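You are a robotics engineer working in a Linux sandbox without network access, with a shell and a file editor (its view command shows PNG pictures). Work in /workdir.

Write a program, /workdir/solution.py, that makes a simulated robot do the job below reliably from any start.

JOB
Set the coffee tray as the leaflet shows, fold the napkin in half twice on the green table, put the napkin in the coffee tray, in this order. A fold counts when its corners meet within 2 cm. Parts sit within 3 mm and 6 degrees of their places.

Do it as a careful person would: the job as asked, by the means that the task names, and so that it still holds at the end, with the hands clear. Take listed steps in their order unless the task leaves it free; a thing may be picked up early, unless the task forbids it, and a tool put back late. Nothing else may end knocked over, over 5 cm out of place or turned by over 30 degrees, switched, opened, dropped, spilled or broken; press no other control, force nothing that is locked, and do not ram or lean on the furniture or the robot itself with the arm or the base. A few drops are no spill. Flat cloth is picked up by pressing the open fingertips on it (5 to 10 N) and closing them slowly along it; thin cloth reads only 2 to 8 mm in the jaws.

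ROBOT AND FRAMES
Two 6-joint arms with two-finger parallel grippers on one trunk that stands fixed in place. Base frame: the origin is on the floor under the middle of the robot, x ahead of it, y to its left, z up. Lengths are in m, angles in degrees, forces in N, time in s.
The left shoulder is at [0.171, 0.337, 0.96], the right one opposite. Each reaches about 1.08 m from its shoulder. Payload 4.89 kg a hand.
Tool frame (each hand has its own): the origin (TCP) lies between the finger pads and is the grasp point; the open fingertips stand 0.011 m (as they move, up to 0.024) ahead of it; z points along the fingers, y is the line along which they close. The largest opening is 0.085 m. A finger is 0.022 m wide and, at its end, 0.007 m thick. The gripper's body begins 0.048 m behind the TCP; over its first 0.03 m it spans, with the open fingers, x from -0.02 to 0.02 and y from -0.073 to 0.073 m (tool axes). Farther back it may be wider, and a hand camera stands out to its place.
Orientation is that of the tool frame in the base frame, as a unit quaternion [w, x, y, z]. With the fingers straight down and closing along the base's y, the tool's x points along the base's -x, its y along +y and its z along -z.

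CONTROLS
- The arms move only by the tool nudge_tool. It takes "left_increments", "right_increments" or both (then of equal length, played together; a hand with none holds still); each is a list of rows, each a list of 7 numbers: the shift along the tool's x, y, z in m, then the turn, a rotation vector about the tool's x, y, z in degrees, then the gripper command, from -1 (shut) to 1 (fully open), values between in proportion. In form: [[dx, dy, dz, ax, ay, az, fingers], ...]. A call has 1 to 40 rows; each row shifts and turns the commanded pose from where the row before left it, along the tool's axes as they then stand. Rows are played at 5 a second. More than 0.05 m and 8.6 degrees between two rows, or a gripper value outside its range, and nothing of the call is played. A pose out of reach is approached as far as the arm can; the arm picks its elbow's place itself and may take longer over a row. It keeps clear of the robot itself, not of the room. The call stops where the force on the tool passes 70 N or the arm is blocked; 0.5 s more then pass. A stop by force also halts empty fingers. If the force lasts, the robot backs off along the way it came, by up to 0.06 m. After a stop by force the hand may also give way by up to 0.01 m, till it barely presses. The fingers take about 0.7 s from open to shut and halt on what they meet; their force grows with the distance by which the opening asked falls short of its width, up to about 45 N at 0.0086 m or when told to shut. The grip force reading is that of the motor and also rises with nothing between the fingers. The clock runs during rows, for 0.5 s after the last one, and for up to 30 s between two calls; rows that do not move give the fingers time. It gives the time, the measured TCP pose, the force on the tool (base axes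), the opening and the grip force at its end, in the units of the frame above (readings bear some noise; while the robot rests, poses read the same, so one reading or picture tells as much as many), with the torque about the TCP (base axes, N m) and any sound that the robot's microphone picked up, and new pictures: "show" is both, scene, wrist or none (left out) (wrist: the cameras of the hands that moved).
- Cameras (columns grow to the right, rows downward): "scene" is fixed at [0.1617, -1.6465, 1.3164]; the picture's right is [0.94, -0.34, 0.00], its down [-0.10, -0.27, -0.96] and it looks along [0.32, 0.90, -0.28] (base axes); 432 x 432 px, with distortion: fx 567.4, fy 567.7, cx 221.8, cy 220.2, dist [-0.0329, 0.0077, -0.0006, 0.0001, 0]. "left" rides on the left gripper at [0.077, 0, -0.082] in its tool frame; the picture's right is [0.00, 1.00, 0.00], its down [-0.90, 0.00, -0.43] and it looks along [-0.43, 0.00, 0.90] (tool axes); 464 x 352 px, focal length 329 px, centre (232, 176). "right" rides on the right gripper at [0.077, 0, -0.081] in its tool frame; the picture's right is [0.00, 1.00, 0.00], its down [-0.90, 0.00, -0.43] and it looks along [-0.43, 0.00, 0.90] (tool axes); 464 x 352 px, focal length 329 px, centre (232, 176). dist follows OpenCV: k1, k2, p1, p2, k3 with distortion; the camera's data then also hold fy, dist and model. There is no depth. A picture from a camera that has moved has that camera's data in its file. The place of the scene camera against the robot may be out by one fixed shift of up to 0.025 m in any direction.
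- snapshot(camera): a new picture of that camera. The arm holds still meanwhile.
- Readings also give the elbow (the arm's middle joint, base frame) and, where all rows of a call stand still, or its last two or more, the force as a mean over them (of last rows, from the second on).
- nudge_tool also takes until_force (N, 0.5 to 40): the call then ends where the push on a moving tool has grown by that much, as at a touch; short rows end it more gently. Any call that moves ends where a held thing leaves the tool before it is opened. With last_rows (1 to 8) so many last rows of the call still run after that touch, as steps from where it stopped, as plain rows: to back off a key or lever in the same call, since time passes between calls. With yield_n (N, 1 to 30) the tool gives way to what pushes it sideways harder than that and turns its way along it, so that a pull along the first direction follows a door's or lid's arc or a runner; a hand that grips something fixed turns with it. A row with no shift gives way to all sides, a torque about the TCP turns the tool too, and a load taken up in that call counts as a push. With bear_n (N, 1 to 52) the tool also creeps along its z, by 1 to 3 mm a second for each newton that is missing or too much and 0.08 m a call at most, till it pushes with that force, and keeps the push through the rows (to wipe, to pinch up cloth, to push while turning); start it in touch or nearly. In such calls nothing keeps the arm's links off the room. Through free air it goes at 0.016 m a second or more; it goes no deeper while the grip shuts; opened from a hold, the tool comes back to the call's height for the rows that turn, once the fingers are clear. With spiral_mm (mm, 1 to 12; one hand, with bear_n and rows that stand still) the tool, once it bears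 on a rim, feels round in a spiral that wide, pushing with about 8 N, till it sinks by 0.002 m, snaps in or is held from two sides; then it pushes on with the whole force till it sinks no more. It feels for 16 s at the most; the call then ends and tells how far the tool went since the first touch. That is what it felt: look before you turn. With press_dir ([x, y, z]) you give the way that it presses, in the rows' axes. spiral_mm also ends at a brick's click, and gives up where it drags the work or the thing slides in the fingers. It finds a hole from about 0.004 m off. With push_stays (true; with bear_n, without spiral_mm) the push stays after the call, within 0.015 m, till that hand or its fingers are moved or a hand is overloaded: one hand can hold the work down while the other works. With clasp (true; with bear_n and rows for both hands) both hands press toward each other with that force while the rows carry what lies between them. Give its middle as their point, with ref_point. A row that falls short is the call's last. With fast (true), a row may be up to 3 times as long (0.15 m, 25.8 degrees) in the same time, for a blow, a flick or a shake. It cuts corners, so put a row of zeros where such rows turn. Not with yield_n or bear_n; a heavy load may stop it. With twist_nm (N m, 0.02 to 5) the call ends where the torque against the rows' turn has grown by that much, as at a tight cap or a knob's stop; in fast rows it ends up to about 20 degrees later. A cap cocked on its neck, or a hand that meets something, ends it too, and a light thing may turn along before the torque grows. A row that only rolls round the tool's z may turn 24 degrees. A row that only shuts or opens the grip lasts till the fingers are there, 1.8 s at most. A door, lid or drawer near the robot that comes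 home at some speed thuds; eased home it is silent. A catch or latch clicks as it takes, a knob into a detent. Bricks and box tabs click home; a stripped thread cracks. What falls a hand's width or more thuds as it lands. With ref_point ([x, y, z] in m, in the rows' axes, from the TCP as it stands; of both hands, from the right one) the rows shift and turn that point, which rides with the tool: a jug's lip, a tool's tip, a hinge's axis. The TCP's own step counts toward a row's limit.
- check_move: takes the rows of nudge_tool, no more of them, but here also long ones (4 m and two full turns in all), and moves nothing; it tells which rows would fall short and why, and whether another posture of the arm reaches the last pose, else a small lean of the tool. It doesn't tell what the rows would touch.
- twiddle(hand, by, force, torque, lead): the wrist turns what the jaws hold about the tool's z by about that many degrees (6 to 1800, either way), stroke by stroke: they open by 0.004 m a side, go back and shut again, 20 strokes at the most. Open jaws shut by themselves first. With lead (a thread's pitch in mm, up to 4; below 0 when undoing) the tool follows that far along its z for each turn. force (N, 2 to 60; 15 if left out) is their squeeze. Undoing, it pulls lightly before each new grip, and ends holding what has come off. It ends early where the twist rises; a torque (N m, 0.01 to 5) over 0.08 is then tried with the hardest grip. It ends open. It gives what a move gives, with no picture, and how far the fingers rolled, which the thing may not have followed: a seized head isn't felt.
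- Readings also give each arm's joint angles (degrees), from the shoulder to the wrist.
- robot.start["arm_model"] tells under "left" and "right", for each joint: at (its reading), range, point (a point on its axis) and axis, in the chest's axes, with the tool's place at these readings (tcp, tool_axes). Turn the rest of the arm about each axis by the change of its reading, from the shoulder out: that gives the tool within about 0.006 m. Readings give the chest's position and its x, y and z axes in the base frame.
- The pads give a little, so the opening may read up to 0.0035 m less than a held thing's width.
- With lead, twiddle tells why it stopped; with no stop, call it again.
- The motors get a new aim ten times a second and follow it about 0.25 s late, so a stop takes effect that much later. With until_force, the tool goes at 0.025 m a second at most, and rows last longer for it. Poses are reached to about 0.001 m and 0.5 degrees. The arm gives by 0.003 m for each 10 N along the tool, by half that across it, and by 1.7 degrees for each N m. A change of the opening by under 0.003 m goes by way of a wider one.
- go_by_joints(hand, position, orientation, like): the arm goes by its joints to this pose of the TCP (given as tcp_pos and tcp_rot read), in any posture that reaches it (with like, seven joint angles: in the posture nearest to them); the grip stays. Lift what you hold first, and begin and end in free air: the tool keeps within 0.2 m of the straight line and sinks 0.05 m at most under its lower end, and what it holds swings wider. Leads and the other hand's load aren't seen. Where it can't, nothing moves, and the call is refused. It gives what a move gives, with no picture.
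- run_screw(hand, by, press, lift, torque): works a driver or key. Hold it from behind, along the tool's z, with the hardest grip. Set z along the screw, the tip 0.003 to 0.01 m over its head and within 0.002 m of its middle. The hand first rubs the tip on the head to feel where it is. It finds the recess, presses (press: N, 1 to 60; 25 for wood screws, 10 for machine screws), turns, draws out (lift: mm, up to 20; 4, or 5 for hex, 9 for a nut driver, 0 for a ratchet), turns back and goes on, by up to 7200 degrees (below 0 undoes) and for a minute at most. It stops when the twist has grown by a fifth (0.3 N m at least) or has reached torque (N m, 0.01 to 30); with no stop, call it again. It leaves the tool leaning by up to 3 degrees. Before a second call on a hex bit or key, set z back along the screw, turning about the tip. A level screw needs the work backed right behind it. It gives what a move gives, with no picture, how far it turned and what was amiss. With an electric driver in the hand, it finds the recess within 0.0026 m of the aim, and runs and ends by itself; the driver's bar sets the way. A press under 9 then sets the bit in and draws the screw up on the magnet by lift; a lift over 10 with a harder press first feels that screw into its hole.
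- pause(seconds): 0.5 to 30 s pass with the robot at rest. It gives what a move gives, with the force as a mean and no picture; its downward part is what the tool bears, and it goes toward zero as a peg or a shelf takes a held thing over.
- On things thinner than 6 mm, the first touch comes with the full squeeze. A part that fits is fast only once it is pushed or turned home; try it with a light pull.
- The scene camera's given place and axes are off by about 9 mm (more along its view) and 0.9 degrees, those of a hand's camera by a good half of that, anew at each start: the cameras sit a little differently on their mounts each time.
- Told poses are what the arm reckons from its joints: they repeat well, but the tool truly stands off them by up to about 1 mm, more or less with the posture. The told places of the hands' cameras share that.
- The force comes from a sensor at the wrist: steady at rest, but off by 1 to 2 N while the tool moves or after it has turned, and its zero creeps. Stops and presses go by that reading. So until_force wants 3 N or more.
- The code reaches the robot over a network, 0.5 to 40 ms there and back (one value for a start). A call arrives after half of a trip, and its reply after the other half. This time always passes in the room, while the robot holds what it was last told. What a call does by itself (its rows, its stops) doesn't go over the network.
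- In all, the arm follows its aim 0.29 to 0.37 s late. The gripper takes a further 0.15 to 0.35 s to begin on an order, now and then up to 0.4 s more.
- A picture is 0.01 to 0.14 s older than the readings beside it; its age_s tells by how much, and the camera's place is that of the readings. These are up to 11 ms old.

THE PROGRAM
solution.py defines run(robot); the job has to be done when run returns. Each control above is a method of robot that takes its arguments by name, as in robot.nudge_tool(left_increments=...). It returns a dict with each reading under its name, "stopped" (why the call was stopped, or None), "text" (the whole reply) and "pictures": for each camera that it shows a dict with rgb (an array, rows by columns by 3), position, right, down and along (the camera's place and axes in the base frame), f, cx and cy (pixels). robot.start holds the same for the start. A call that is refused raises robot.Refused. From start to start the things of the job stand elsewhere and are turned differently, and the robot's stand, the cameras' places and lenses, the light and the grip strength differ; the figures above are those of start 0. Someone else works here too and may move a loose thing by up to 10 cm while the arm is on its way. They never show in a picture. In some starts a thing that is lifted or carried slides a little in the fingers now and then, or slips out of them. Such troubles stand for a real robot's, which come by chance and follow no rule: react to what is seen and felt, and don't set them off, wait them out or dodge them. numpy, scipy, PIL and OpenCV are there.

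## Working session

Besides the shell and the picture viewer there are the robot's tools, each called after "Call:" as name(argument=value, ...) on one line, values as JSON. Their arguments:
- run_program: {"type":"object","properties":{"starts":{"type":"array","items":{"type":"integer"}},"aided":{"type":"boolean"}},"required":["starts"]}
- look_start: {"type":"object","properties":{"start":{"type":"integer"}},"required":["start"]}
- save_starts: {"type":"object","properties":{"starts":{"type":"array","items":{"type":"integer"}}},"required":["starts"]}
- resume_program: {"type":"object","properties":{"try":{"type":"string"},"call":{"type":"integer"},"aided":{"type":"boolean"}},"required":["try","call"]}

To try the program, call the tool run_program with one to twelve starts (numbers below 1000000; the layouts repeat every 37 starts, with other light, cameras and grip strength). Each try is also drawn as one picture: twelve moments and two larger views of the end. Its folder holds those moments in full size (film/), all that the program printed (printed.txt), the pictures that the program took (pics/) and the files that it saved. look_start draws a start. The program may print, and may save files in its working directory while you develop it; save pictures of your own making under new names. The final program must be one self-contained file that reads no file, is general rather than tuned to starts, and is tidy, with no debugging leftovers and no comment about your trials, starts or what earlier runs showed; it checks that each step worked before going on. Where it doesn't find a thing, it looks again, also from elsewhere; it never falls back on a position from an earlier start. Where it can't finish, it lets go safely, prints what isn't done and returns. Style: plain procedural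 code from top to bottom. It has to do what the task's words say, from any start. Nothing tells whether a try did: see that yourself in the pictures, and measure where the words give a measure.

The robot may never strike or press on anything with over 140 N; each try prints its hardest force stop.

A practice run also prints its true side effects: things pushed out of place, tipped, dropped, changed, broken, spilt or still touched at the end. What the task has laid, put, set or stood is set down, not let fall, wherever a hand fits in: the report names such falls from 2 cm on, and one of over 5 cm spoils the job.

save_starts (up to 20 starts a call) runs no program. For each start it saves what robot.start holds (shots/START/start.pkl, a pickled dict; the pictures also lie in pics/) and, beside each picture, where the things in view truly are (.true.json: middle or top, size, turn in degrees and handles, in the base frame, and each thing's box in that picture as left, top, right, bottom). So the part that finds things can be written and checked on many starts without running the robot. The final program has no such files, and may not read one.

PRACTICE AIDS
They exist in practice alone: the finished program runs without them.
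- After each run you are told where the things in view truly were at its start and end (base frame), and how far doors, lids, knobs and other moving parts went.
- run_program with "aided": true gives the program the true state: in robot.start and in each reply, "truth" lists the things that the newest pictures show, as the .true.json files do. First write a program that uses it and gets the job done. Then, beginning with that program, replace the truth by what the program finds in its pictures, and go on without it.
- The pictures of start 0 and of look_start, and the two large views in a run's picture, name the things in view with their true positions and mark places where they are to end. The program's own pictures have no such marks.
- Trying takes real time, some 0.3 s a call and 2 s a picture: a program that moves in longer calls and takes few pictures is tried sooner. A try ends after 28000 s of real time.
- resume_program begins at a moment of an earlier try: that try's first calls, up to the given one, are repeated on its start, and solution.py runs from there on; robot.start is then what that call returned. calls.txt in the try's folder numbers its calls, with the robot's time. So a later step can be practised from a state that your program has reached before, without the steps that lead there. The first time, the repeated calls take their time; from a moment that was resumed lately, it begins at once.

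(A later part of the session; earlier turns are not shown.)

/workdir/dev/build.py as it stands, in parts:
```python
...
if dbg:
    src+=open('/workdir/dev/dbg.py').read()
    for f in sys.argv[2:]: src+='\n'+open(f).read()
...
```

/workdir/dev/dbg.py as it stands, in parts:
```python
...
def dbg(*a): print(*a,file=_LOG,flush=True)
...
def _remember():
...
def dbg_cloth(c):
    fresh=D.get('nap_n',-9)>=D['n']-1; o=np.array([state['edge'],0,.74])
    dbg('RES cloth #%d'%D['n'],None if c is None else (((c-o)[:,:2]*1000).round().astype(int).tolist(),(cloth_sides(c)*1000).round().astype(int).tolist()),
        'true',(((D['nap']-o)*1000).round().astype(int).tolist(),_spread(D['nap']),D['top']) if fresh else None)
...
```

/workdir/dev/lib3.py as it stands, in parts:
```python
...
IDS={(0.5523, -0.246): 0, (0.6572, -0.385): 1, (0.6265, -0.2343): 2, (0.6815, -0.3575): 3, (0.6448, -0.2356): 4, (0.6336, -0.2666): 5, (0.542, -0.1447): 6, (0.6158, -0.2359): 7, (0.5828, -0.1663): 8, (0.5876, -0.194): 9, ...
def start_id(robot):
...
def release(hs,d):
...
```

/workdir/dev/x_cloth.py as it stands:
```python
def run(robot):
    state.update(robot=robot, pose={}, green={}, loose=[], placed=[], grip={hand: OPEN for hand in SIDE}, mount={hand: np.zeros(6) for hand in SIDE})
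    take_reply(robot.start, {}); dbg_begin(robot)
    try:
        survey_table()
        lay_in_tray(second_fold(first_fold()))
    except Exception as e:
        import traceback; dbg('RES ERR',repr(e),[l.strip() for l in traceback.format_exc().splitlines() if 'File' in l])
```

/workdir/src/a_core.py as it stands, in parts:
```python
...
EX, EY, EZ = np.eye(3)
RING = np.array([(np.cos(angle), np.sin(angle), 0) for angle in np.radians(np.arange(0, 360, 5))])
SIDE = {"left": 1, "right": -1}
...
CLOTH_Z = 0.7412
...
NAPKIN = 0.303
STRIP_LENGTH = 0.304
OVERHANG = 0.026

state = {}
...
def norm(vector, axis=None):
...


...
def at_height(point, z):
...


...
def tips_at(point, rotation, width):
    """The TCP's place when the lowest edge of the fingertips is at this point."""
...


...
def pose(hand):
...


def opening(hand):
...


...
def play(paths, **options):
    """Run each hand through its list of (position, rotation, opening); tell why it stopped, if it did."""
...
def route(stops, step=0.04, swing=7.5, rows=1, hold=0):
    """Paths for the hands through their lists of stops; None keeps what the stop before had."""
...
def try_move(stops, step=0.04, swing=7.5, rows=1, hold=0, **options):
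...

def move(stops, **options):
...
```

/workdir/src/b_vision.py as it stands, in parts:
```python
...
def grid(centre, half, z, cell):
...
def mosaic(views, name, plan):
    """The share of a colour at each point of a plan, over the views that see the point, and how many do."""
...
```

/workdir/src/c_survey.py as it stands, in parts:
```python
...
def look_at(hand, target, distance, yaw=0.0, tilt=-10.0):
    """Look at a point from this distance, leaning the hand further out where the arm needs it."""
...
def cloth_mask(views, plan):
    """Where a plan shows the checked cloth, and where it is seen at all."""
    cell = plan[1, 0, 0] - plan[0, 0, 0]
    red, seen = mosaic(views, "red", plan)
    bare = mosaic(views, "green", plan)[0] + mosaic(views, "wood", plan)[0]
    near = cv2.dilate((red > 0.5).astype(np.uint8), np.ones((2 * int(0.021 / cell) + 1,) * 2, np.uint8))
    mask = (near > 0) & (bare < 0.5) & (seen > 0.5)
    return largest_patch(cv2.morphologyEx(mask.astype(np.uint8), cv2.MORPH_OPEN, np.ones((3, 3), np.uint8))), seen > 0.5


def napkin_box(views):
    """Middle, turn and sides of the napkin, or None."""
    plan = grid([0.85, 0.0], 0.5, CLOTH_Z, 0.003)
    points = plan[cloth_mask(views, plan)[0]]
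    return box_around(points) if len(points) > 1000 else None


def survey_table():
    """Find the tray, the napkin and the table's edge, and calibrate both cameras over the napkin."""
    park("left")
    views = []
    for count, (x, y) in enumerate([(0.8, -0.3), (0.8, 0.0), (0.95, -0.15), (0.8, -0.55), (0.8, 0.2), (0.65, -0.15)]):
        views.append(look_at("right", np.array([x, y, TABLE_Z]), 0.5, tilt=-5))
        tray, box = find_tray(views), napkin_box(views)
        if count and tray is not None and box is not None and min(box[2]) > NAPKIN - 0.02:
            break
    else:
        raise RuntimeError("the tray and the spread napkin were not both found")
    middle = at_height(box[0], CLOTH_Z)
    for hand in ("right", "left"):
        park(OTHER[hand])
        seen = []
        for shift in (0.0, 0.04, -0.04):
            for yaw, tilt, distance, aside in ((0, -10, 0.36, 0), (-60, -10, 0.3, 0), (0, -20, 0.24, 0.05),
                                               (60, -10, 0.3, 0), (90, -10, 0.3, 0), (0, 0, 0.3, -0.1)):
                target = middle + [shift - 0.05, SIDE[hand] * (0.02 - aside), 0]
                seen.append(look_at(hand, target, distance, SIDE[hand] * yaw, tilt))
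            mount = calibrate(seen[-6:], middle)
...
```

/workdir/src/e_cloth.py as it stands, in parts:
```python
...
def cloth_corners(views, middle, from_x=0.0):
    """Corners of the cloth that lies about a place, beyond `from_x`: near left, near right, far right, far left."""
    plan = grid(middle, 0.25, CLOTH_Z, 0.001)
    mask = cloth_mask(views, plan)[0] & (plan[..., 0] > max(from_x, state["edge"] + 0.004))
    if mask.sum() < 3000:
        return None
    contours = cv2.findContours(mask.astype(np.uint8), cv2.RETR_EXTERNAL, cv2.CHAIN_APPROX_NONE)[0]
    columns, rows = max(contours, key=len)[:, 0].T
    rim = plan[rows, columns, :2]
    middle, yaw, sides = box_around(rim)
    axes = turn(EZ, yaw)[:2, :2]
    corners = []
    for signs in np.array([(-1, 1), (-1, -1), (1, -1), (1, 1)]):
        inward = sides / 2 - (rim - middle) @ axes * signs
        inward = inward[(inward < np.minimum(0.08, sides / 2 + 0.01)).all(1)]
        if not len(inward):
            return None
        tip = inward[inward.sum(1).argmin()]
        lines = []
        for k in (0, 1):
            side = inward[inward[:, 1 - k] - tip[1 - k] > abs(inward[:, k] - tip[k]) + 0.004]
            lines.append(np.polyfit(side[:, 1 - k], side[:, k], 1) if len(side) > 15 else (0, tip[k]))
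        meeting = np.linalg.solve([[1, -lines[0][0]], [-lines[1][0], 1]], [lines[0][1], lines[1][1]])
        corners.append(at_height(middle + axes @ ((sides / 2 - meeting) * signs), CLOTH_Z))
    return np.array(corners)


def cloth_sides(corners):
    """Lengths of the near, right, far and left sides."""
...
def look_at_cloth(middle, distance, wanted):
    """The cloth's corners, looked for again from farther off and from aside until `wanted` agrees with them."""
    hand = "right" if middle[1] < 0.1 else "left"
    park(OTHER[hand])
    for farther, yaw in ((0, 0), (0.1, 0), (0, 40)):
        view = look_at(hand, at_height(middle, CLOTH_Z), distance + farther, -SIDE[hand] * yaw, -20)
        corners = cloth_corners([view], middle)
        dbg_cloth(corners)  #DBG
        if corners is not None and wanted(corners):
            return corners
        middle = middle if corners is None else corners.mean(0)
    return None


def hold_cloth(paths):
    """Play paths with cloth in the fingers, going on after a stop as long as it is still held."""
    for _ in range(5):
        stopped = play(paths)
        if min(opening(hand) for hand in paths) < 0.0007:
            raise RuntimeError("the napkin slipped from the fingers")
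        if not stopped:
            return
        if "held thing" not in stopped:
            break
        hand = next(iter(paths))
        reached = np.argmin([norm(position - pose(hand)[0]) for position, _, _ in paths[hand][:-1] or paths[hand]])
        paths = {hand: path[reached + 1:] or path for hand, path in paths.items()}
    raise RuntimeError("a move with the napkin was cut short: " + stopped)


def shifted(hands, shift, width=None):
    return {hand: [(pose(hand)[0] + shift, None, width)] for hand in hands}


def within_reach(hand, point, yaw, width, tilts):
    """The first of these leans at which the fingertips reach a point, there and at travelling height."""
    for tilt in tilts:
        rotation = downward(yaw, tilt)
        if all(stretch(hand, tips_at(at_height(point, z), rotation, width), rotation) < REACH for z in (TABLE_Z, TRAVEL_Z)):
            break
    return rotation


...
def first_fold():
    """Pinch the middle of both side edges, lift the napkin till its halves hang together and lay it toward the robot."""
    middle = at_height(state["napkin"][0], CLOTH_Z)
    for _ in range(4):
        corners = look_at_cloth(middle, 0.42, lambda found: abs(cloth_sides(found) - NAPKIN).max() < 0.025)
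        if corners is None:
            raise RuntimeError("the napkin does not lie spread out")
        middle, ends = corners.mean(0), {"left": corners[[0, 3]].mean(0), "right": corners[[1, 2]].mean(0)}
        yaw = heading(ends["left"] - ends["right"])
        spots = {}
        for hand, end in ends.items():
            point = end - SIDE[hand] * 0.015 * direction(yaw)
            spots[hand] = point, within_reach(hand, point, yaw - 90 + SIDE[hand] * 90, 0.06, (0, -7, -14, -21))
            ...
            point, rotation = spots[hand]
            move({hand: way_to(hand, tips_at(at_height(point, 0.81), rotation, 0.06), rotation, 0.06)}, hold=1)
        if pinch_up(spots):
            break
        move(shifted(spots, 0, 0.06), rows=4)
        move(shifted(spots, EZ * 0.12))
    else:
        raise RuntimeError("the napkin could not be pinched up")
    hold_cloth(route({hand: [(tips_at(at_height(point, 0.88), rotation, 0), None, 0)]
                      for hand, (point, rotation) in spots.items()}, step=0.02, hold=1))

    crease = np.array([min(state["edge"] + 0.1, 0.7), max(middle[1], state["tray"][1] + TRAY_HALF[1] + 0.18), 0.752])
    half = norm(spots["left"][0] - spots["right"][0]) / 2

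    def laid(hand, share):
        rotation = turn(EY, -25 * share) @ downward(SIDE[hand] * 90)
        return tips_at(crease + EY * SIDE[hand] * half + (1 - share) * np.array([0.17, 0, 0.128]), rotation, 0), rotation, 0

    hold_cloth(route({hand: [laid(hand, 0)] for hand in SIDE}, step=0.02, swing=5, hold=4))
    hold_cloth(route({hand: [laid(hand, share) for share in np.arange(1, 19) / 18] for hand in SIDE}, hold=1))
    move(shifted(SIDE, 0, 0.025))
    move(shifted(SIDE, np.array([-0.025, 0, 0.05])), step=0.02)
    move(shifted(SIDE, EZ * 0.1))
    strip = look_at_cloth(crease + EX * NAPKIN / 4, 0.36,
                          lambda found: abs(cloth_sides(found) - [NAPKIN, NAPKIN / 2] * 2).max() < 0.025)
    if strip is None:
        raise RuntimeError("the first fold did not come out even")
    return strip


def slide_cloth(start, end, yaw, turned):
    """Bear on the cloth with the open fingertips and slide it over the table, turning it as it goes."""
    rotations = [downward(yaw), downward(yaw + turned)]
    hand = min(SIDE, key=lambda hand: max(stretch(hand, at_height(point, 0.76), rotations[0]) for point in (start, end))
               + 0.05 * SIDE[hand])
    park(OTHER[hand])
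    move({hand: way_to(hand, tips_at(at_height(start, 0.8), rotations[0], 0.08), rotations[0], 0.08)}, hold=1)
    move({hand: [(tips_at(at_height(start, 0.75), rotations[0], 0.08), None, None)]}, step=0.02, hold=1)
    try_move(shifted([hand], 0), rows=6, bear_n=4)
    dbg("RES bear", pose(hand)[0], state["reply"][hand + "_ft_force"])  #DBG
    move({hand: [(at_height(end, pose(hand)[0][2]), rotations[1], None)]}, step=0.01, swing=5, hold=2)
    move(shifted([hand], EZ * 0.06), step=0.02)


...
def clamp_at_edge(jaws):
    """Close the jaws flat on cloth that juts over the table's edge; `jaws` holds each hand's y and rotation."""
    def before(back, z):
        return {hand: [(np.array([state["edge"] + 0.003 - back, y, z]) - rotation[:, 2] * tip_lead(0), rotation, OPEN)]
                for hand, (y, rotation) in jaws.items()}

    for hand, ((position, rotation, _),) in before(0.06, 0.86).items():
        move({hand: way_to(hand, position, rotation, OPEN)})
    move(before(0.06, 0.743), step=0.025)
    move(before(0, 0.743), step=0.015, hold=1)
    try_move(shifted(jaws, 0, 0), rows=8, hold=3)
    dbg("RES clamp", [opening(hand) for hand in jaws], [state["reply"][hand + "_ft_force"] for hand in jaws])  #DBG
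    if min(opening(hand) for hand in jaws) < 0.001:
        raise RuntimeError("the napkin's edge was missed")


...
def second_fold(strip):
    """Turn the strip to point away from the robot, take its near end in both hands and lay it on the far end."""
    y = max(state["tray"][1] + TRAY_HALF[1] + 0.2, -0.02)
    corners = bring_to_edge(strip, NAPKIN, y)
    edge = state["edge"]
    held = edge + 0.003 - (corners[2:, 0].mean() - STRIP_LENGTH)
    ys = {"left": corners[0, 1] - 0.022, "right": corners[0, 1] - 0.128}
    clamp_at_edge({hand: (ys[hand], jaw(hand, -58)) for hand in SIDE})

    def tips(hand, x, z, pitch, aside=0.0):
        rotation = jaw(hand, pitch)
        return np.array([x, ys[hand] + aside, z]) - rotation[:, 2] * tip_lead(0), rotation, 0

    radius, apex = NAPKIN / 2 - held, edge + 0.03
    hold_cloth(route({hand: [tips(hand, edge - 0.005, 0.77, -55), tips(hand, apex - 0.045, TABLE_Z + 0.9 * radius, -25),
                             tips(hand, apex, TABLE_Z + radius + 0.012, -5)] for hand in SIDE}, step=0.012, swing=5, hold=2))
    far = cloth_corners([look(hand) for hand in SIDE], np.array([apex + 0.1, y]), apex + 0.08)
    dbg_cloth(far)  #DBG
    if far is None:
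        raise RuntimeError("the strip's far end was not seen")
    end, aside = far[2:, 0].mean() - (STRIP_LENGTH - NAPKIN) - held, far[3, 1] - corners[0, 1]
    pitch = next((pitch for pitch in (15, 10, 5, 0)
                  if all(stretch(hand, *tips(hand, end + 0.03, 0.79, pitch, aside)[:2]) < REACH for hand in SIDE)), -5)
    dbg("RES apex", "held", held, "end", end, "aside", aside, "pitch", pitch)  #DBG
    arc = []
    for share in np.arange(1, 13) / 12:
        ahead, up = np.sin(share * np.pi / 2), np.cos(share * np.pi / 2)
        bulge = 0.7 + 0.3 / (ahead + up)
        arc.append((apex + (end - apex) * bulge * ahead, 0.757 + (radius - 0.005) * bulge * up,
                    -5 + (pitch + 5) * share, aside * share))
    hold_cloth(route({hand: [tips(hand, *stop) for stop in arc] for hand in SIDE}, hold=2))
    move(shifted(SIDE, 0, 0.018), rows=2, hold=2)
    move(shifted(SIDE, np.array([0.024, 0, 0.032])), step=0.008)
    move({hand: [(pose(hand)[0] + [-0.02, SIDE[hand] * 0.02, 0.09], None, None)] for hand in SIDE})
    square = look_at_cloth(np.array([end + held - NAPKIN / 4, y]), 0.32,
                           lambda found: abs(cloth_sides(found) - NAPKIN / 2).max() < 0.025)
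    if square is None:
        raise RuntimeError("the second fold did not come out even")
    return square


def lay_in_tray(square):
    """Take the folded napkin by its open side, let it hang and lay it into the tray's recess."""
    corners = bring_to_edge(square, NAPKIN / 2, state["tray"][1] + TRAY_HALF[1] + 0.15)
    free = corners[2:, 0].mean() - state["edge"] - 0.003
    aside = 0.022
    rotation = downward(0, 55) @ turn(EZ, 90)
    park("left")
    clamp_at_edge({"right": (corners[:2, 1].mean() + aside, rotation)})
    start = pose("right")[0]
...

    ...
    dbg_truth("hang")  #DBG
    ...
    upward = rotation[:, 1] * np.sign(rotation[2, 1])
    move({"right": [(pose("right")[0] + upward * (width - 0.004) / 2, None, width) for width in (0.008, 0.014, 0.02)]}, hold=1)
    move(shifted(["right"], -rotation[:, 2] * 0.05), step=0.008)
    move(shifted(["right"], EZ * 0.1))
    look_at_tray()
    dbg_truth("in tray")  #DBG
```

View /workdir/dev/m.png

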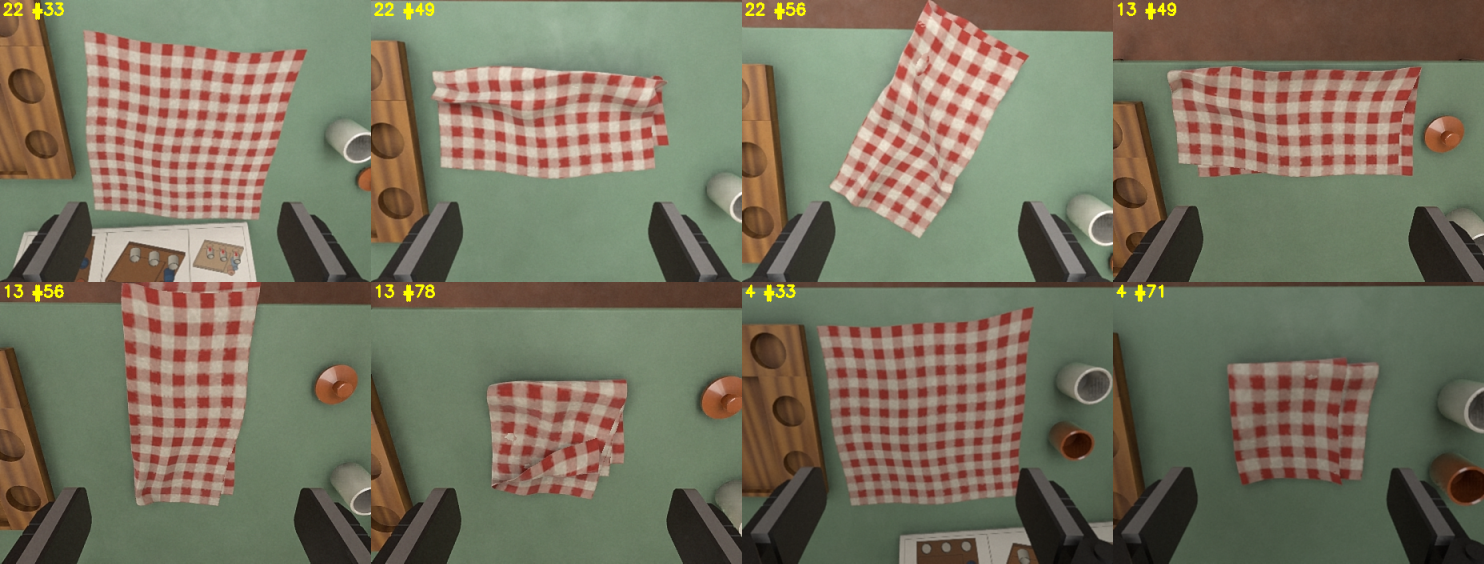

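```bash
cd /workdir && python - <<'EOF'
s=open('src/e_cloth.py').read()
s=s.replace('''    """Corners of the cloth that lies about a place, beyond `from_x`: near left, near right, far right, far left."""
    plan = grid(middle, 0.25, CLOTH_Z, 0.001)
    mask = cloth_mask(views, plan)[0] & (plan[..., 0] > max(from_x, state["edge"] + 0.004))
''','''    """Corners of the cloth that lies about a place, beyond `from_x`: near left, near right, far right, far left.

    A corner that is hidden or out of view is NaN.
    """
    plan = grid(middle, 0.25, CLOTH_Z, 0.001)
    mask = cloth_mask(views, plan) & (plan[..., 0] > max(from_x, state["edge"] + 0.004))
''')
s=s.replace('''        corners.append(at_height(middle + axes @ ((sides / 2 - meeting) * signs), CLOTH_Z))
''','''        corner = at_height(middle + axes @ ((sides / 2 - meeting) * signs), CLOTH_Z)
        corners.append(corner if mosaic(views, "red", corner + 0.006 * RING[None])[1].min() > 0.5 else corner * np.nan)
''')
s=s.replace('''    for farther, yaw in ((0, 0), (0.1, 0), (0, 40)):
        view = look_at(hand, at_height(middle, CLOTH_Z), distance + farther, -SIDE[hand] * yaw, -20)
        corners = cloth_corners([view], middle)
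        dbg_cloth(corners)  #DBG
        if corners is not None and wanted(corners):
            return corners
        middle = middle if corners is None else corners.mean(0)
''','''    views = []
    for farther, yaw in ((0, 0), (0.1, 0), (0, 40)):
        views.append(look_at(hand, at_height(middle, CLOTH_Z) + 0.02 * EX, distance + farther, -SIDE[hand] * yaw, -20))
        corners = cloth_corners(views, middle)
        dbg_cloth(corners)  #DBG
        if corners is not None and not np.isnan(corners).any() and wanted(corners):
            return corners
        box = napkin_box(views)
        middle = middle if box is None else box[0]
''')
a=s.index('def hold_cloth'); b=s.index('def shifted')
s=s[:a]+'''def work_cloth(stops, holding=True, **options):
    """Move while touching or holding the cloth; its shifting may stop a call, which then goes on."""
    paths = route(stops, **options)
    for _ in range(6):
        stopped = play(paths)
        if holding and min(opening(hand) for hand in paths) < 0.0007:
            raise RuntimeError("the napkin slipped from the fingers")
        if not stopped:
            return
        if "held thing" not in stopped:
            break
        hand, (position, rotation) = next((hand, pose(hand)) for hand in paths)
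        reached = np.argmin([norm(goal - position) + 0.05 * norm(aim - rotation) for goal, aim, _ in paths[hand]])
        paths = {hand: path[reached + 1:] or path[-1:] for hand, path in paths.items()}
    raise RuntimeError("a move with the napkin was cut short: " + stopped)


'''+s[b:]
import re
# hold_cloth(route(X, opts)) -> work_cloth(X, opts)
out='';i=0
while True:
    j=s.find('hold_cloth(route(',i)
    if j<0: out+=s[i:]; break
    k=j+len('hold_cloth(route('); d=1
    while d: d+={'(':1,')':-1}.get(s[k],0); k+=1
    body=s[j+len('hold_cloth(route('):k-1].replace('\n      ','\n')
    out+=s[i:j]+'work_cloth('+body+')'; i=k+1
s=out
s=s.replace("look_at_cloth(middle, 0.42,","look_at_cloth(middle, 0.48,")
s=s.replace('''    move(shifted(SIDE, 0, 0.025))
    move(shifted(SIDE, np.array([-0.025, 0, 0.05])), step=0.02)
    move(shifted(SIDE, EZ * 0.1))
''','''    release(SIDE, 0.025, np.array([-0.025, 0, 0.05]))
''')
s=s.replace('''    move(shifted(SIDE, 0, 0.018), rows=2, hold=2)
    move(shifted(SIDE, np.array([0.024, 0, 0.032])), step=0.008)
    move({hand: [(pose(hand)[0] + [-0.02, SIDE[hand] * 0.02, 0.09], None, None)] for hand in SIDE})
''','''    release(SIDE, 0.018, np.array([0.024, 0, 0.032]))
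''')
s=s.replace('''def within_reach''','''def release(hands, width, away):
    work_cloth(shifted(hands, 0, width), False, rows=2, hold=2)
    work_cloth(shifted(hands, away), False, step=0.01)
    work_cloth(shifted(hands, EZ * 0.09), False)


def within_reach''')
s=s.replace('''    move({"right": [(pose("right")[0] + upward * (width - 0.004) / 2, None, width) for width in (0.008, 0.014, 0.02)]}, hold=1)
    move(shifted(["right"], -rotation[:, 2] * 0.05), step=0.008)
    move(shifted(["right"], EZ * 0.1))
''','''    work_cloth(shifted(["right"], upward * 0.008, 0.02), False, rows=3)
    release(["right"], 0.02, -rotation[:, 2] * 0.05)
''')
s=s.replace('''    move({hand: [(tips_at(at_height(start, 0.75), rotations[0], 0.08), None, None)]}, step=0.02, hold=1)
    try_move(shifted([hand], 0), rows=6, bear_n=4)
''','''    work_cloth({hand: [(tips_at(at_height(start, 0.748), rotations[0], 0.08), None, None)]}, False, step=0.02, hold=1)
    try_move(shifted([hand], 0), rows=8, bear_n=6)
''')
s=s.replace('''    move({hand: [(at_height(end, pose(hand)[0][2]), rotations[1], None)]}, step=0.01, swing=5, hold=2)
    move(shifted([hand], EZ * 0.06), step=0.02)
''','''    work_cloth({hand: [(at_height(end, pose(hand)[0][2]), rotations[1], None)]}, False, step=0.01, swing=5, hold=2)
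    work_cloth(shifted([hand], EZ * 0.06), False, step=0.02)
''')
s=s.replace('state["edge"] + 0.003 - back','state["edge"] - back').replace("before(0.06, 0.743)","before(0.06, 0.744)").replace("before(0, 0.743)","before(0, 0.744)")
s=s.replace("held = edge + 0.003 - (","held = edge - (").replace('- state["edge"] - 0.003','- state["edge"]')
s=s.replace('''    if far is None:
''','''    if far is None or np.isnan(far[3]).any():
''').replace("far[2:, 0].mean() - (STRIP_LENGTH - NAPKIN) - held","far[3, 0] - 0.007 - held")
s=s.replace('''    work_cloth({hand: [laid(hand, 0)] for hand in SIDE}, step=0.02, swing=5, hold=4)
    work_cloth({hand: [laid(hand, share) for share in np.arange(1, 19) / 18] for hand in SIDE}, hold=1)
''','''    dbg_fold1(laid, crease)  #DBG
''')
open('src/e_cloth.py','w').write(s)
s=open('src/a_core.py').read().replace("OVERHANG = 0.026","OVERHANG = 0.029"); open('src/a_core.py','w').write(s)
s=open('src/c_survey.py').read()
s=s.replace('"""Where a plan shows the checked cloth, and where it is seen at all."""','"""Where a plan shows the checked cloth."""').replace("np.uint8))), seen > 0.5","np.uint8)))").replace("cloth_mask(views, plan)[0]","cloth_mask(views, plan)").replace("len(points) > 1000 else None\n\n\ndef survey_table","len(points) > 1000 else None\n\n\ndef survey_table")
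open('src/c_survey.py','w').write(s)
s=open('dev/dbg.py').read()
s=s.replace("(((c-o)[:,:2]*1000).round().astype(int).tolist(),(cloth_sides(c)*1000).round().astype(int).tolist())","(_i((c-o)[:,:2]),_i(cloth_sides(c)))")
s+='''def _i(a): return np.nan_to_num(np.asarray(a)*1000,nan=999).round().astype(int).tolist()
def dbg_rel(tag,o):
    r=state['robot'].snapshot(camera='scene'); D['n']+=1; D['truth']=r.get('truth',[]); _remember()
    dbg('RES',tag,_i(D['nap']-o),'' if D['nap_n']==D['n'] else 'stale')
'''+[l for l in open('dev/lib3.py') if l.startswith('IDS=')][0]+'''def start_id(): 
    p=np.array(state['robot'].start['right_tcp_pos'][:2]); return IDS[min(IDS,key=lambda k:norm(np.array(k)-p))]
'''
open('dev/dbg.py','w').write(s)
EOF
cat >> dev/x_cloth.py <<'EOF'
def dbg_fold1(laid,crease):
    v={22:'pre',13:'pre',35:'high',2:'high',7:'pre',8:'high2',21:'high2',29:'long'}[start_id()]; dbg('RES variant',v)
    def off(h,dx,dz,sh=0): p,R,w=laid(h,sh); return p+[dx,0,dz],R,w
    o=at_height(crease+[.17,0,0],.74)
    if v=='pre':
        work_cloth({h:[off(h,-.08,0)] for h in SIDE},step=.02,swing=5,hold=2); dbg_rel('before',o-[.08,0,0])
        work_cloth({h:[off(h,0,0)] for h in SIDE},step=.02,swing=5,hold=4); dbg_rel('hang',o)
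    if v in('high','high2'):
        work_cloth(shifted(SIDE,EZ*.05),step=.02)
        work_cloth({h:[off(h,.02,.05)] for h in SIDE},step=.02,swing=5,hold=4); dbg_rel('free',o+[.02,0,0])
        work_cloth({h:[off(h,.02,.01 if v=='high' else .025)] for h in SIDE},step=.012,hold=2); dbg_rel('hang',o+[.02,0,0])
    if v=='long':
        work_cloth({h:[off(h,.03,0)] for h in SIDE},step=.02,swing=5,hold=2); dbg_rel('before',o+[.03,0,0])
    work_cloth({hand: [laid(hand, share) for share in np.arange(0, 19) / 18] for hand in SIDE}, step=.012, hold=1)
EOF
python dev/build.py dbg dev/x_cloth.py; sed -n '/^def first_fold/,/^def slide_cloth/p' src/e_cloth.py | tail -28
```

```text
1297 lines
            point, rotation = spots[hand]
            move({hand: way_to(hand, tips_at(at_height(point, 0.81), rotation, 0.06), rotation, 0.06)}, hold=1)
        if pinch_up(spots):
            break
        move(shifted(spots, 0, 0.06), rows=4)
        move(shifted(spots, EZ * 0.12))
    else:
        raise RuntimeError("the napkin could not be pinched up")
    work_cloth({hand: [(tips_at(at_height(point, 0.88), rotation, 0), None, 0)]
                for hand, (point, rotation) in spots.items()}, step=0.02, hold=1)

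    crease = np.array([min(state["edge"] + 0.1, 0.7), max(middle[1], state["tray"][1] + TRAY_HALF[1] + 0.18), 0.752])
    half = norm(spots["left"][0] - spots["right"][0]) / 2

    def laid(hand, share):
        rotation = turn(EY, -25 * share) @ downward(SIDE[hand] * 90)
        return tips_at(crease + EY * SIDE[hand] * half + (1 - share) * np.array([0.17, 0, 0.128]), rotation, 0), rotation, 0

    dbg_fold1(laid, crease)  #DBG
    release(SIDE, 0.025, np.array([-0.025, 0, 0.05]))
    strip = look_at_cloth(crease + EX * NAPKIN / 4, 0.36,
                          lambda found: abs(cloth_sides(found) - [NAPKIN, NAPKIN / 2] * 2).max() < 0.025)
    if strip is None:
        raise RuntimeError("the first fold did not come out even")
    return strip


def slide_cloth(start, end, yaw, turned):
```

Call:
run_program(starts=[22,13,35,2,7,8,21,29], aided=true)

```text
start 22: the program ran to its end; ended at 168 s after 85 calls; force stops 0; side effects: none; picture: runs/026_start22/film.png
truly, at the start (base frame, m): coffee beaker middle [0.818, 0.241, 0.768], turned -110.0 degrees; coffee beaker middle [0.974, 0.391, 0.768], turned 144.0 degrees; coffee beaker middle [0.782, 0.48, 0.768], turned 55.0 degrees; sugar pot middle [0.676, 0.307, 0.763], turned 29.0 degrees; sugar pot lid middle [0.899, 0.313, 0.755], turned -98.0 degrees; milk carafe middle [0.772, 0.316, 0.783], turned -103.0 degrees; napkin middle [0.84, -0.005, 0.74], its own corners [[0.695, 0.163, 0.741], [0.673, -0.139, 0.741], [0.976, -0.166, 0.741], [0.997, 0.135, 0.741]], 100% lying open; green table top [0.935, -0.02, 0.74], turned -90.0 degrees; coffee tray top [0.791, -0.361, 0.746], turned -90.0 degrees; coffee tray middle [0.76, -0.33, 0.749], turned -90.0 degrees
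truly, at the end (base frame, m): coffee beaker middle [0.818, 0.241, 0.768], turned -110.0 degrees; coffee beaker middle [0.974, 0.391, 0.768], turned 144.0 degrees; coffee beaker middle [0.782, 0.48, 0.768], turned 55.0 degrees; sugar pot middle [0.676, 0.307, 0.763], turned 29.0 degrees; sugar pot lid middle [0.899, 0.313, 0.755], turned -98.0 degrees; milk carafe middle [0.772, 0.316, 0.783], turned -103.0 degrees; napkin middle [0.701, 0.014, 0.742], its own corners [[0.547, 0.085, 0.731], [0.847, 0.083, 0.741], [0.852, 0.085, 0.742], [0.551, 0.085, 0.738]], 54% lying open; green table top [0.935, -0.02, 0.74], turned -90.0 degrees; coffee tray middle [0.76, -0.33, 0.749], turned -90.0 degrees; leaflet middle [1.11, -0.09, 0.873], turned -86.0 degrees

start 13: the program ran to its end; ended at 111 s after 56 calls; force stops 0; side effects: none; picture: runs/026_start13/film.png
truly, at the start (base frame, m): coffee beaker middle [0.805, 0.554, 0.768], turned 17.0 degrees; coffee beaker middle [0.903, 0.3, 0.768], turned 43.0 degrees; coffee beaker middle [0.845, 0.413, 0.768], turned -146.0 degrees; sugar pot middle [0.923, 0.576, 0.763], turned -163.0 degrees; sugar pot lid middle [0.763, 0.245, 0.755], turned 52.0 degrees; milk carafe middle [0.99, 0.397, 0.783], turned -138.0 degrees; napkin middle [0.919, 0.057, 0.74], its own corners [[0.767, 0.219, 0.741], [0.758, -0.083, 0.741], [1.061, -0.098, 0.741], [1.071, 0.204, 0.741]], 100% lying open; green table top [1.035, 0.03, 0.74], turned -90.0 degrees; coffee tray top [0.891, -0.311, 0.746], turned -90.0 degrees; coffee tray middle [0.86, -0.28, 0.749], turned -90.0 degrees
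truly, at the end (base frame, m): coffee beaker middle [0.805, 0.554, 0.768], turned 17.0 degrees; coffee beaker middle [0.903, 0.3, 0.768], turned 43.0 degrees; coffee beaker middle [0.845, 0.413, 0.768], turned -146.0 degrees; sugar pot middle [0.923, 0.576, 0.763], turned -163.0 degrees; sugar pot lid middle [0.763, 0.245, 0.755], turned 52.0 degrees; milk carafe middle [0.99, 0.397, 0.783], turned -138.0 degrees; napkin middle [0.749, 0.047, 0.742], its own corners [[0.823, 0.214, 0.741], [0.816, -0.089, 0.741], [0.803, -0.115, 0.741], [0.814, 0.185, 0.742]], 54% lying open; green table top [1.035, 0.03, 0.74], turned -90.0 degrees; coffee tray top [0.891, -0.311, 0.746], turned -90.0 degrees; coffee tray middle [0.86, -0.28, 0.749], turned -90.0 degrees

start 35: the program ran to its end; ended at 214 s after 102 calls; force stops 0; side effects: none; picture: runs/026_start35/film.png
truly, at the start (base frame, m): coffee beaker middle [0.846, 0.482, 0.768], turned 68.0 degrees; coffee beaker middle [0.655, 0.262, 0.768], turned 122.0 degrees; coffee beaker middle [0.671, 0.372, 0.768], turned -148.0 degrees; sugar pot middle [0.79, 0.296, 0.763], turned 24.0 degrees; sugar pot lid middle [0.885, 0.241, 0.755], turned 13.0 degrees; milk carafe middle [0.659, 0.518, 0.783], turned 39.0 degrees; napkin middle [0.83, 0.024, 0.74], its own corners [[0.653, 0.158, 0.741], [0.696, -0.141, 0.741], [0.997, -0.105, 0.741], [0.955, 0.194, 0.741]], 100% lying open; green table top [0.935, -0.02, 0.74], turned -90.0 degrees; coffee tray top [0.791, -0.361, 0.746], turned -90.0 degrees; coffee tray middle [0.76, -0.33, 0.749], turned -90.0 degrees
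truly, at the end (base frame, m): coffee beaker middle [0.846, 0.482, 0.768], turned 68.0 degrees; coffee beaker middle [0.655, 0.262, 0.768], turned 122.0 degrees; coffee beaker middle [0.671, 0.372, 0.768], turned -148.0 degrees; sugar pot middle [0.79, 0.296, 0.763], turned 24.0 degrees; sugar pot lid middle [0.885, 0.241, 0.755], turned 13.0 degrees; milk carafe middle [0.659, 0.518, 0.783], turned 39.0 degrees; napkin middle [0.786, -0.373, 0.754], its own corners [[0.719, -0.441, 0.764], [0.716, -0.426, 0.747], [0.715, -0.429, 0.747], [0.715, -0.43, 0.749]], 26% lying open; coffee tray top [0.791, -0.362, 0.746], turned -90.0 degrees; coffee tray middle [0.76, -0.331, 0.749], turned -90.0 degrees

start 2: the program ran to its end; ended at 242 s after 100 calls; force stops 0; side effects: none; picture: runs/026_start2/film.png
truly, at the start (base frame, m): coffee beaker middle [0.773, 0.38, 0.768], turned 50.0 degrees; coffee beaker middle [0.731, 0.297, 0.768], turned 147.0 degrees; coffee beaker middle [0.885, 0.443, 0.768], turned -74.0 degrees; sugar pot middle [0.983, 0.382, 0.763], turned -176.0 degrees; sugar pot lid middle [0.85, 0.247, 0.755], turned 75.0 degrees; milk carafe middle [0.776, 0.462, 0.783], turned -116.0 degrees; napkin middle [0.806, 0.041, 0.74], its own corners [[0.644, 0.192, 0.741], [0.655, -0.11, 0.741], [0.958, -0.105, 0.741], [0.947, 0.198, 0.741]], 100% lying open; green table top [0.985, 0.03, 0.74], turned -90.0 degrees; coffee tray top [0.841, -0.311, 0.746], turned -90.0 degrees; coffee tray middle [0.81, -0.28, 0.749], turned -90.0 degrees
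truly, at the end (base frame, m): coffee beaker middle [0.773, 0.38, 0.768], turned 50.0 degrees; coffee beaker middle [0.731, 0.297, 0.768], turned 147.0 degrees; coffee beaker middle [0.885, 0.443, 0.768], turned -74.0 degrees; sugar pot middle [0.983, 0.382, 0.763], turned -176.0 degrees; sugar pot lid middle [0.85, 0.247, 0.755], turned 75.0 degrees; milk carafe middle [0.776, 0.462, 0.783], turned -116.0 degrees; napkin middle [0.838, -0.334, 0.755], its own corners [[0.771, -0.4, 0.763], [0.771, -0.389, 0.747], [0.772, -0.399, 0.747], [0.764, -0.39, 0.748]], 25% lying open; green table top [0.985, 0.03, 0.74], turned -90.0 degrees; coffee tray top [0.841, -0.31, 0.746], turned -90.0 degrees; coffee tray middle [0.81, -0.279, 0.749], turned -90.0 degrees

start 7: the program ran to its end; ended at 219 s after 98 calls; force stops 0; side effects: none; picture: runs/026_start7/film.png
truly, at the start (base frame, m): coffee beaker middle [0.703, 0.231, 0.768], turned 29.0 degrees; coffee beaker middle [1.019, 0.412, 0.768], turned -39.0 degrees; coffee beaker middle [0.695, 0.351, 0.768], turned 103.0 degrees; sugar pot middle [0.831, 0.214, 0.763], turned -68.0 degrees; sugar pot lid middle [0.888, 0.351, 0.755], turned -104.0 degrees; milk carafe middle [0.804, 0.468, 0.783], turned 114.0 degrees; napkin middle [0.837, -0.018, 0.74], its own corners [[0.677, 0.135, 0.741], [0.684, -0.167, 0.741], [0.988, -0.165, 0.741], [0.98, 0.137, 0.741]], 100% lying open; green table top [0.985, -0.02, 0.74], turned -90.0 degrees; coffee tray top [0.841, -0.361, 0.746], turned -90.0 degrees; coffee tray middle [0.81, -0.33, 0.749], turned -90.0 degrees
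truly, at the end (base frame, m): coffee beaker middle [0.703, 0.231, 0.768], turned 29.0 degrees; coffee beaker middle [0.695, 0.351, 0.768], turned 103.0 degrees; sugar pot middle [0.831, 0.214, 0.763], turned -68.0 degrees; napkin middle [0.84, -0.383, 0.755], its own corners [[0.764, -0.442, 0.747], [0.775, -0.441, 0.747], [0.77, -0.444, 0.747], [0.765, -0.439, 0.747]], 26% lying open; green table top [0.985, -0.02, 0.74], turned -90.0 degrees; coffee tray top [0.841, -0.36, 0.746], turned -90.0 degrees; coffee tray middle [0.81, -0.329, 0.749], turned -90.0 degrees

start 8: the program ran to its end; ended at 232 s after 108 calls; force stops 0; side effects: none; picture: runs/026_start8/film.png
truly, at the start (base frame, m): coffee beaker middle [0.812, 0.334, 0.768], turned -34.0 degrees; coffee beaker middle [0.683, 0.328, 0.768], turned -173.0 degrees; coffee beaker middle [0.693, 0.544, 0.768], turned -128.0 degrees; sugar pot middle [0.693, 0.249, 0.763], turned -133.0 degrees; sugar pot lid middle [0.818, 0.474, 0.755], turned -40.0 degrees; milk carafe middle [0.743, 0.424, 0.783], turned -176.0 degrees; napkin middle [0.827, 0.038, 0.74], its own corners [[0.671, 0.195, 0.741], [0.67, -0.107, 0.741], [0.974, -0.113, 0.741], [0.974, 0.189, 0.741]], 100% lying open; green table top [0.985, 0.03, 0.74], turned -90.0 degrees; coffee tray top [0.841, -0.311, 0.746], turned -90.0 degrees; coffee tray middle [0.81, -0.28, 0.749], turned -90.0 degrees
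truly, at the end (base frame, m): napkin middle [0.841, -0.343, 0.757], its own corners [[0.766, -0.394, 0.777], [0.781, -0.376, 0.746], [0.775, -0.391, 0.748], [0.761, -0.396, 0.763]], 23% lying open; green table top [0.985, 0.03, 0.74], turned -90.0 degrees; coffee tray top [0.842, -0.312, 0.746], turned -90.0 degrees; coffee tray middle [0.811, -0.281, 0.749], turned -90.0 degrees

start 21: the program ran to its end; ended at 218 s after 102 calls; force stops 0; side effects: none; picture: runs/026_start21/film.png
truly, at the start (base frame, m): coffee beaker middle [0.757, 0.416, 0.768], turned 123.0 degrees; coffee beaker middle [0.623, 0.264, 0.768], turned 176.0 degrees; coffee beaker middle [0.729, 0.527, 0.768], turned -159.0 degrees; sugar pot middle [0.875, 0.366, 0.763], turned 179.0 degrees; sugar pot lid middle [0.936, 0.513, 0.755], turned -81.0 degrees; milk carafe middle [0.766, 0.311, 0.783], turned 138.0 degrees; napkin middle [0.819, 0.059, 0.741], its own corners [[0.641, 0.19, 0.741], [0.688, -0.109, 0.741], [0.988, -0.066, 0.742], [0.942, 0.231, 0.741]], 100% lying open; green table top [0.935, 0.03, 0.74], turned -90.0 degrees; coffee tray top [0.791, -0.311, 0.746], turned -90.0 degrees; coffee tray middle [0.76, -0.28, 0.749], turned -90.0 degrees
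truly, at the end (base frame, m): coffee beaker middle [0.757, 0.416, 0.768], turned 123.0 degrees; coffee beaker middle [0.623, 0.264, 0.768], turned 176.0 degrees; sugar pot middle [0.875, 0.366, 0.763], turned 179.0 degrees; milk carafe middle [0.766, 0.311, 0.783], turned 138.0 degrees; napkin middle [0.787, -0.323, 0.749], its own corners [[0.716, -0.388, 0.763], [0.722, -0.392, 0.747], [0.718, -0.392, 0.747], [0.711, -0.388, 0.748]], 27% lying open; green table top [0.935, 0.03, 0.74], turned -90.0 degrees; coffee tray top [0.791, -0.309, 0.746], turned -90.0 degrees; coffee tray middle [0.76, -0.278, 0.749], turned -90.0 degrees

start 29: the program ran to its end; ended at 252 s after 111 calls; force stops 0; side effects: none; picture: runs/026_start29/film.png
truly, at the start (base frame, m): coffee beaker middle [0.778, 0.253, 0.768], turned -144.0 degrees; coffee beaker middle [0.691, 0.386, 0.768], turned 29.0 degrees; coffee beaker middle [0.883, 0.443, 0.768], turned 106.0 degrees; sugar pot middle [0.964, 0.294, 0.763], turned -72.0 degrees; sugar pot lid middle [0.706, 0.482, 0.755], turned 109.0 degrees; milk carafe middle [0.767, 0.361, 0.783], turned -93.0 degrees; napkin middle [0.816, 0.057, 0.74], its own corners [[0.65, 0.204, 0.741], [0.669, -0.098, 0.741], [0.972, -0.084, 0.741], [0.953, 0.218, 0.741]], 100% lying open; green table top [0.985, 0.03, 0.74], turned -90.0 degrees; coffee tray top [0.841, -0.311, 0.746], turned -90.0 degrees; coffee tray middle [0.81, -0.28, 0.749], turned -90.0 degrees
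truly, at the end (base frame, m): coffee beaker middle [0.778, 0.253, 0.768], turned -144.0 degrees; coffee beaker middle [0.691, 0.386, 0.768], turned 29.0 degrees; coffee beaker middle [0.883, 0.443, 0.768], turned 106.0 degrees; sugar pot middle [0.964, 0.294, 0.763], turned -72.0 degrees; sugar pot lid middle [0.706, 0.482, 0.755], turned 109.0 degrees; milk carafe middle [0.767, 0.361, 0.783], turned -93.0 degrees; napkin middle [0.839, -0.345, 0.758], its own corners [[0.761, -0.392, 0.771], [0.78, -0.393, 0.747], [0.78, -0.4, 0.753], [0.763, -0.398, 0.762]], 22% lying open; green table top [0.985, 0.03, 0.74], turned -90.0 degrees; coffee tray top [0.842, -0.314, 0.746], turned -90.0 degrees; coffee tray middle [0.811, -0.283, 0.749], turned -90.0 degrees
```

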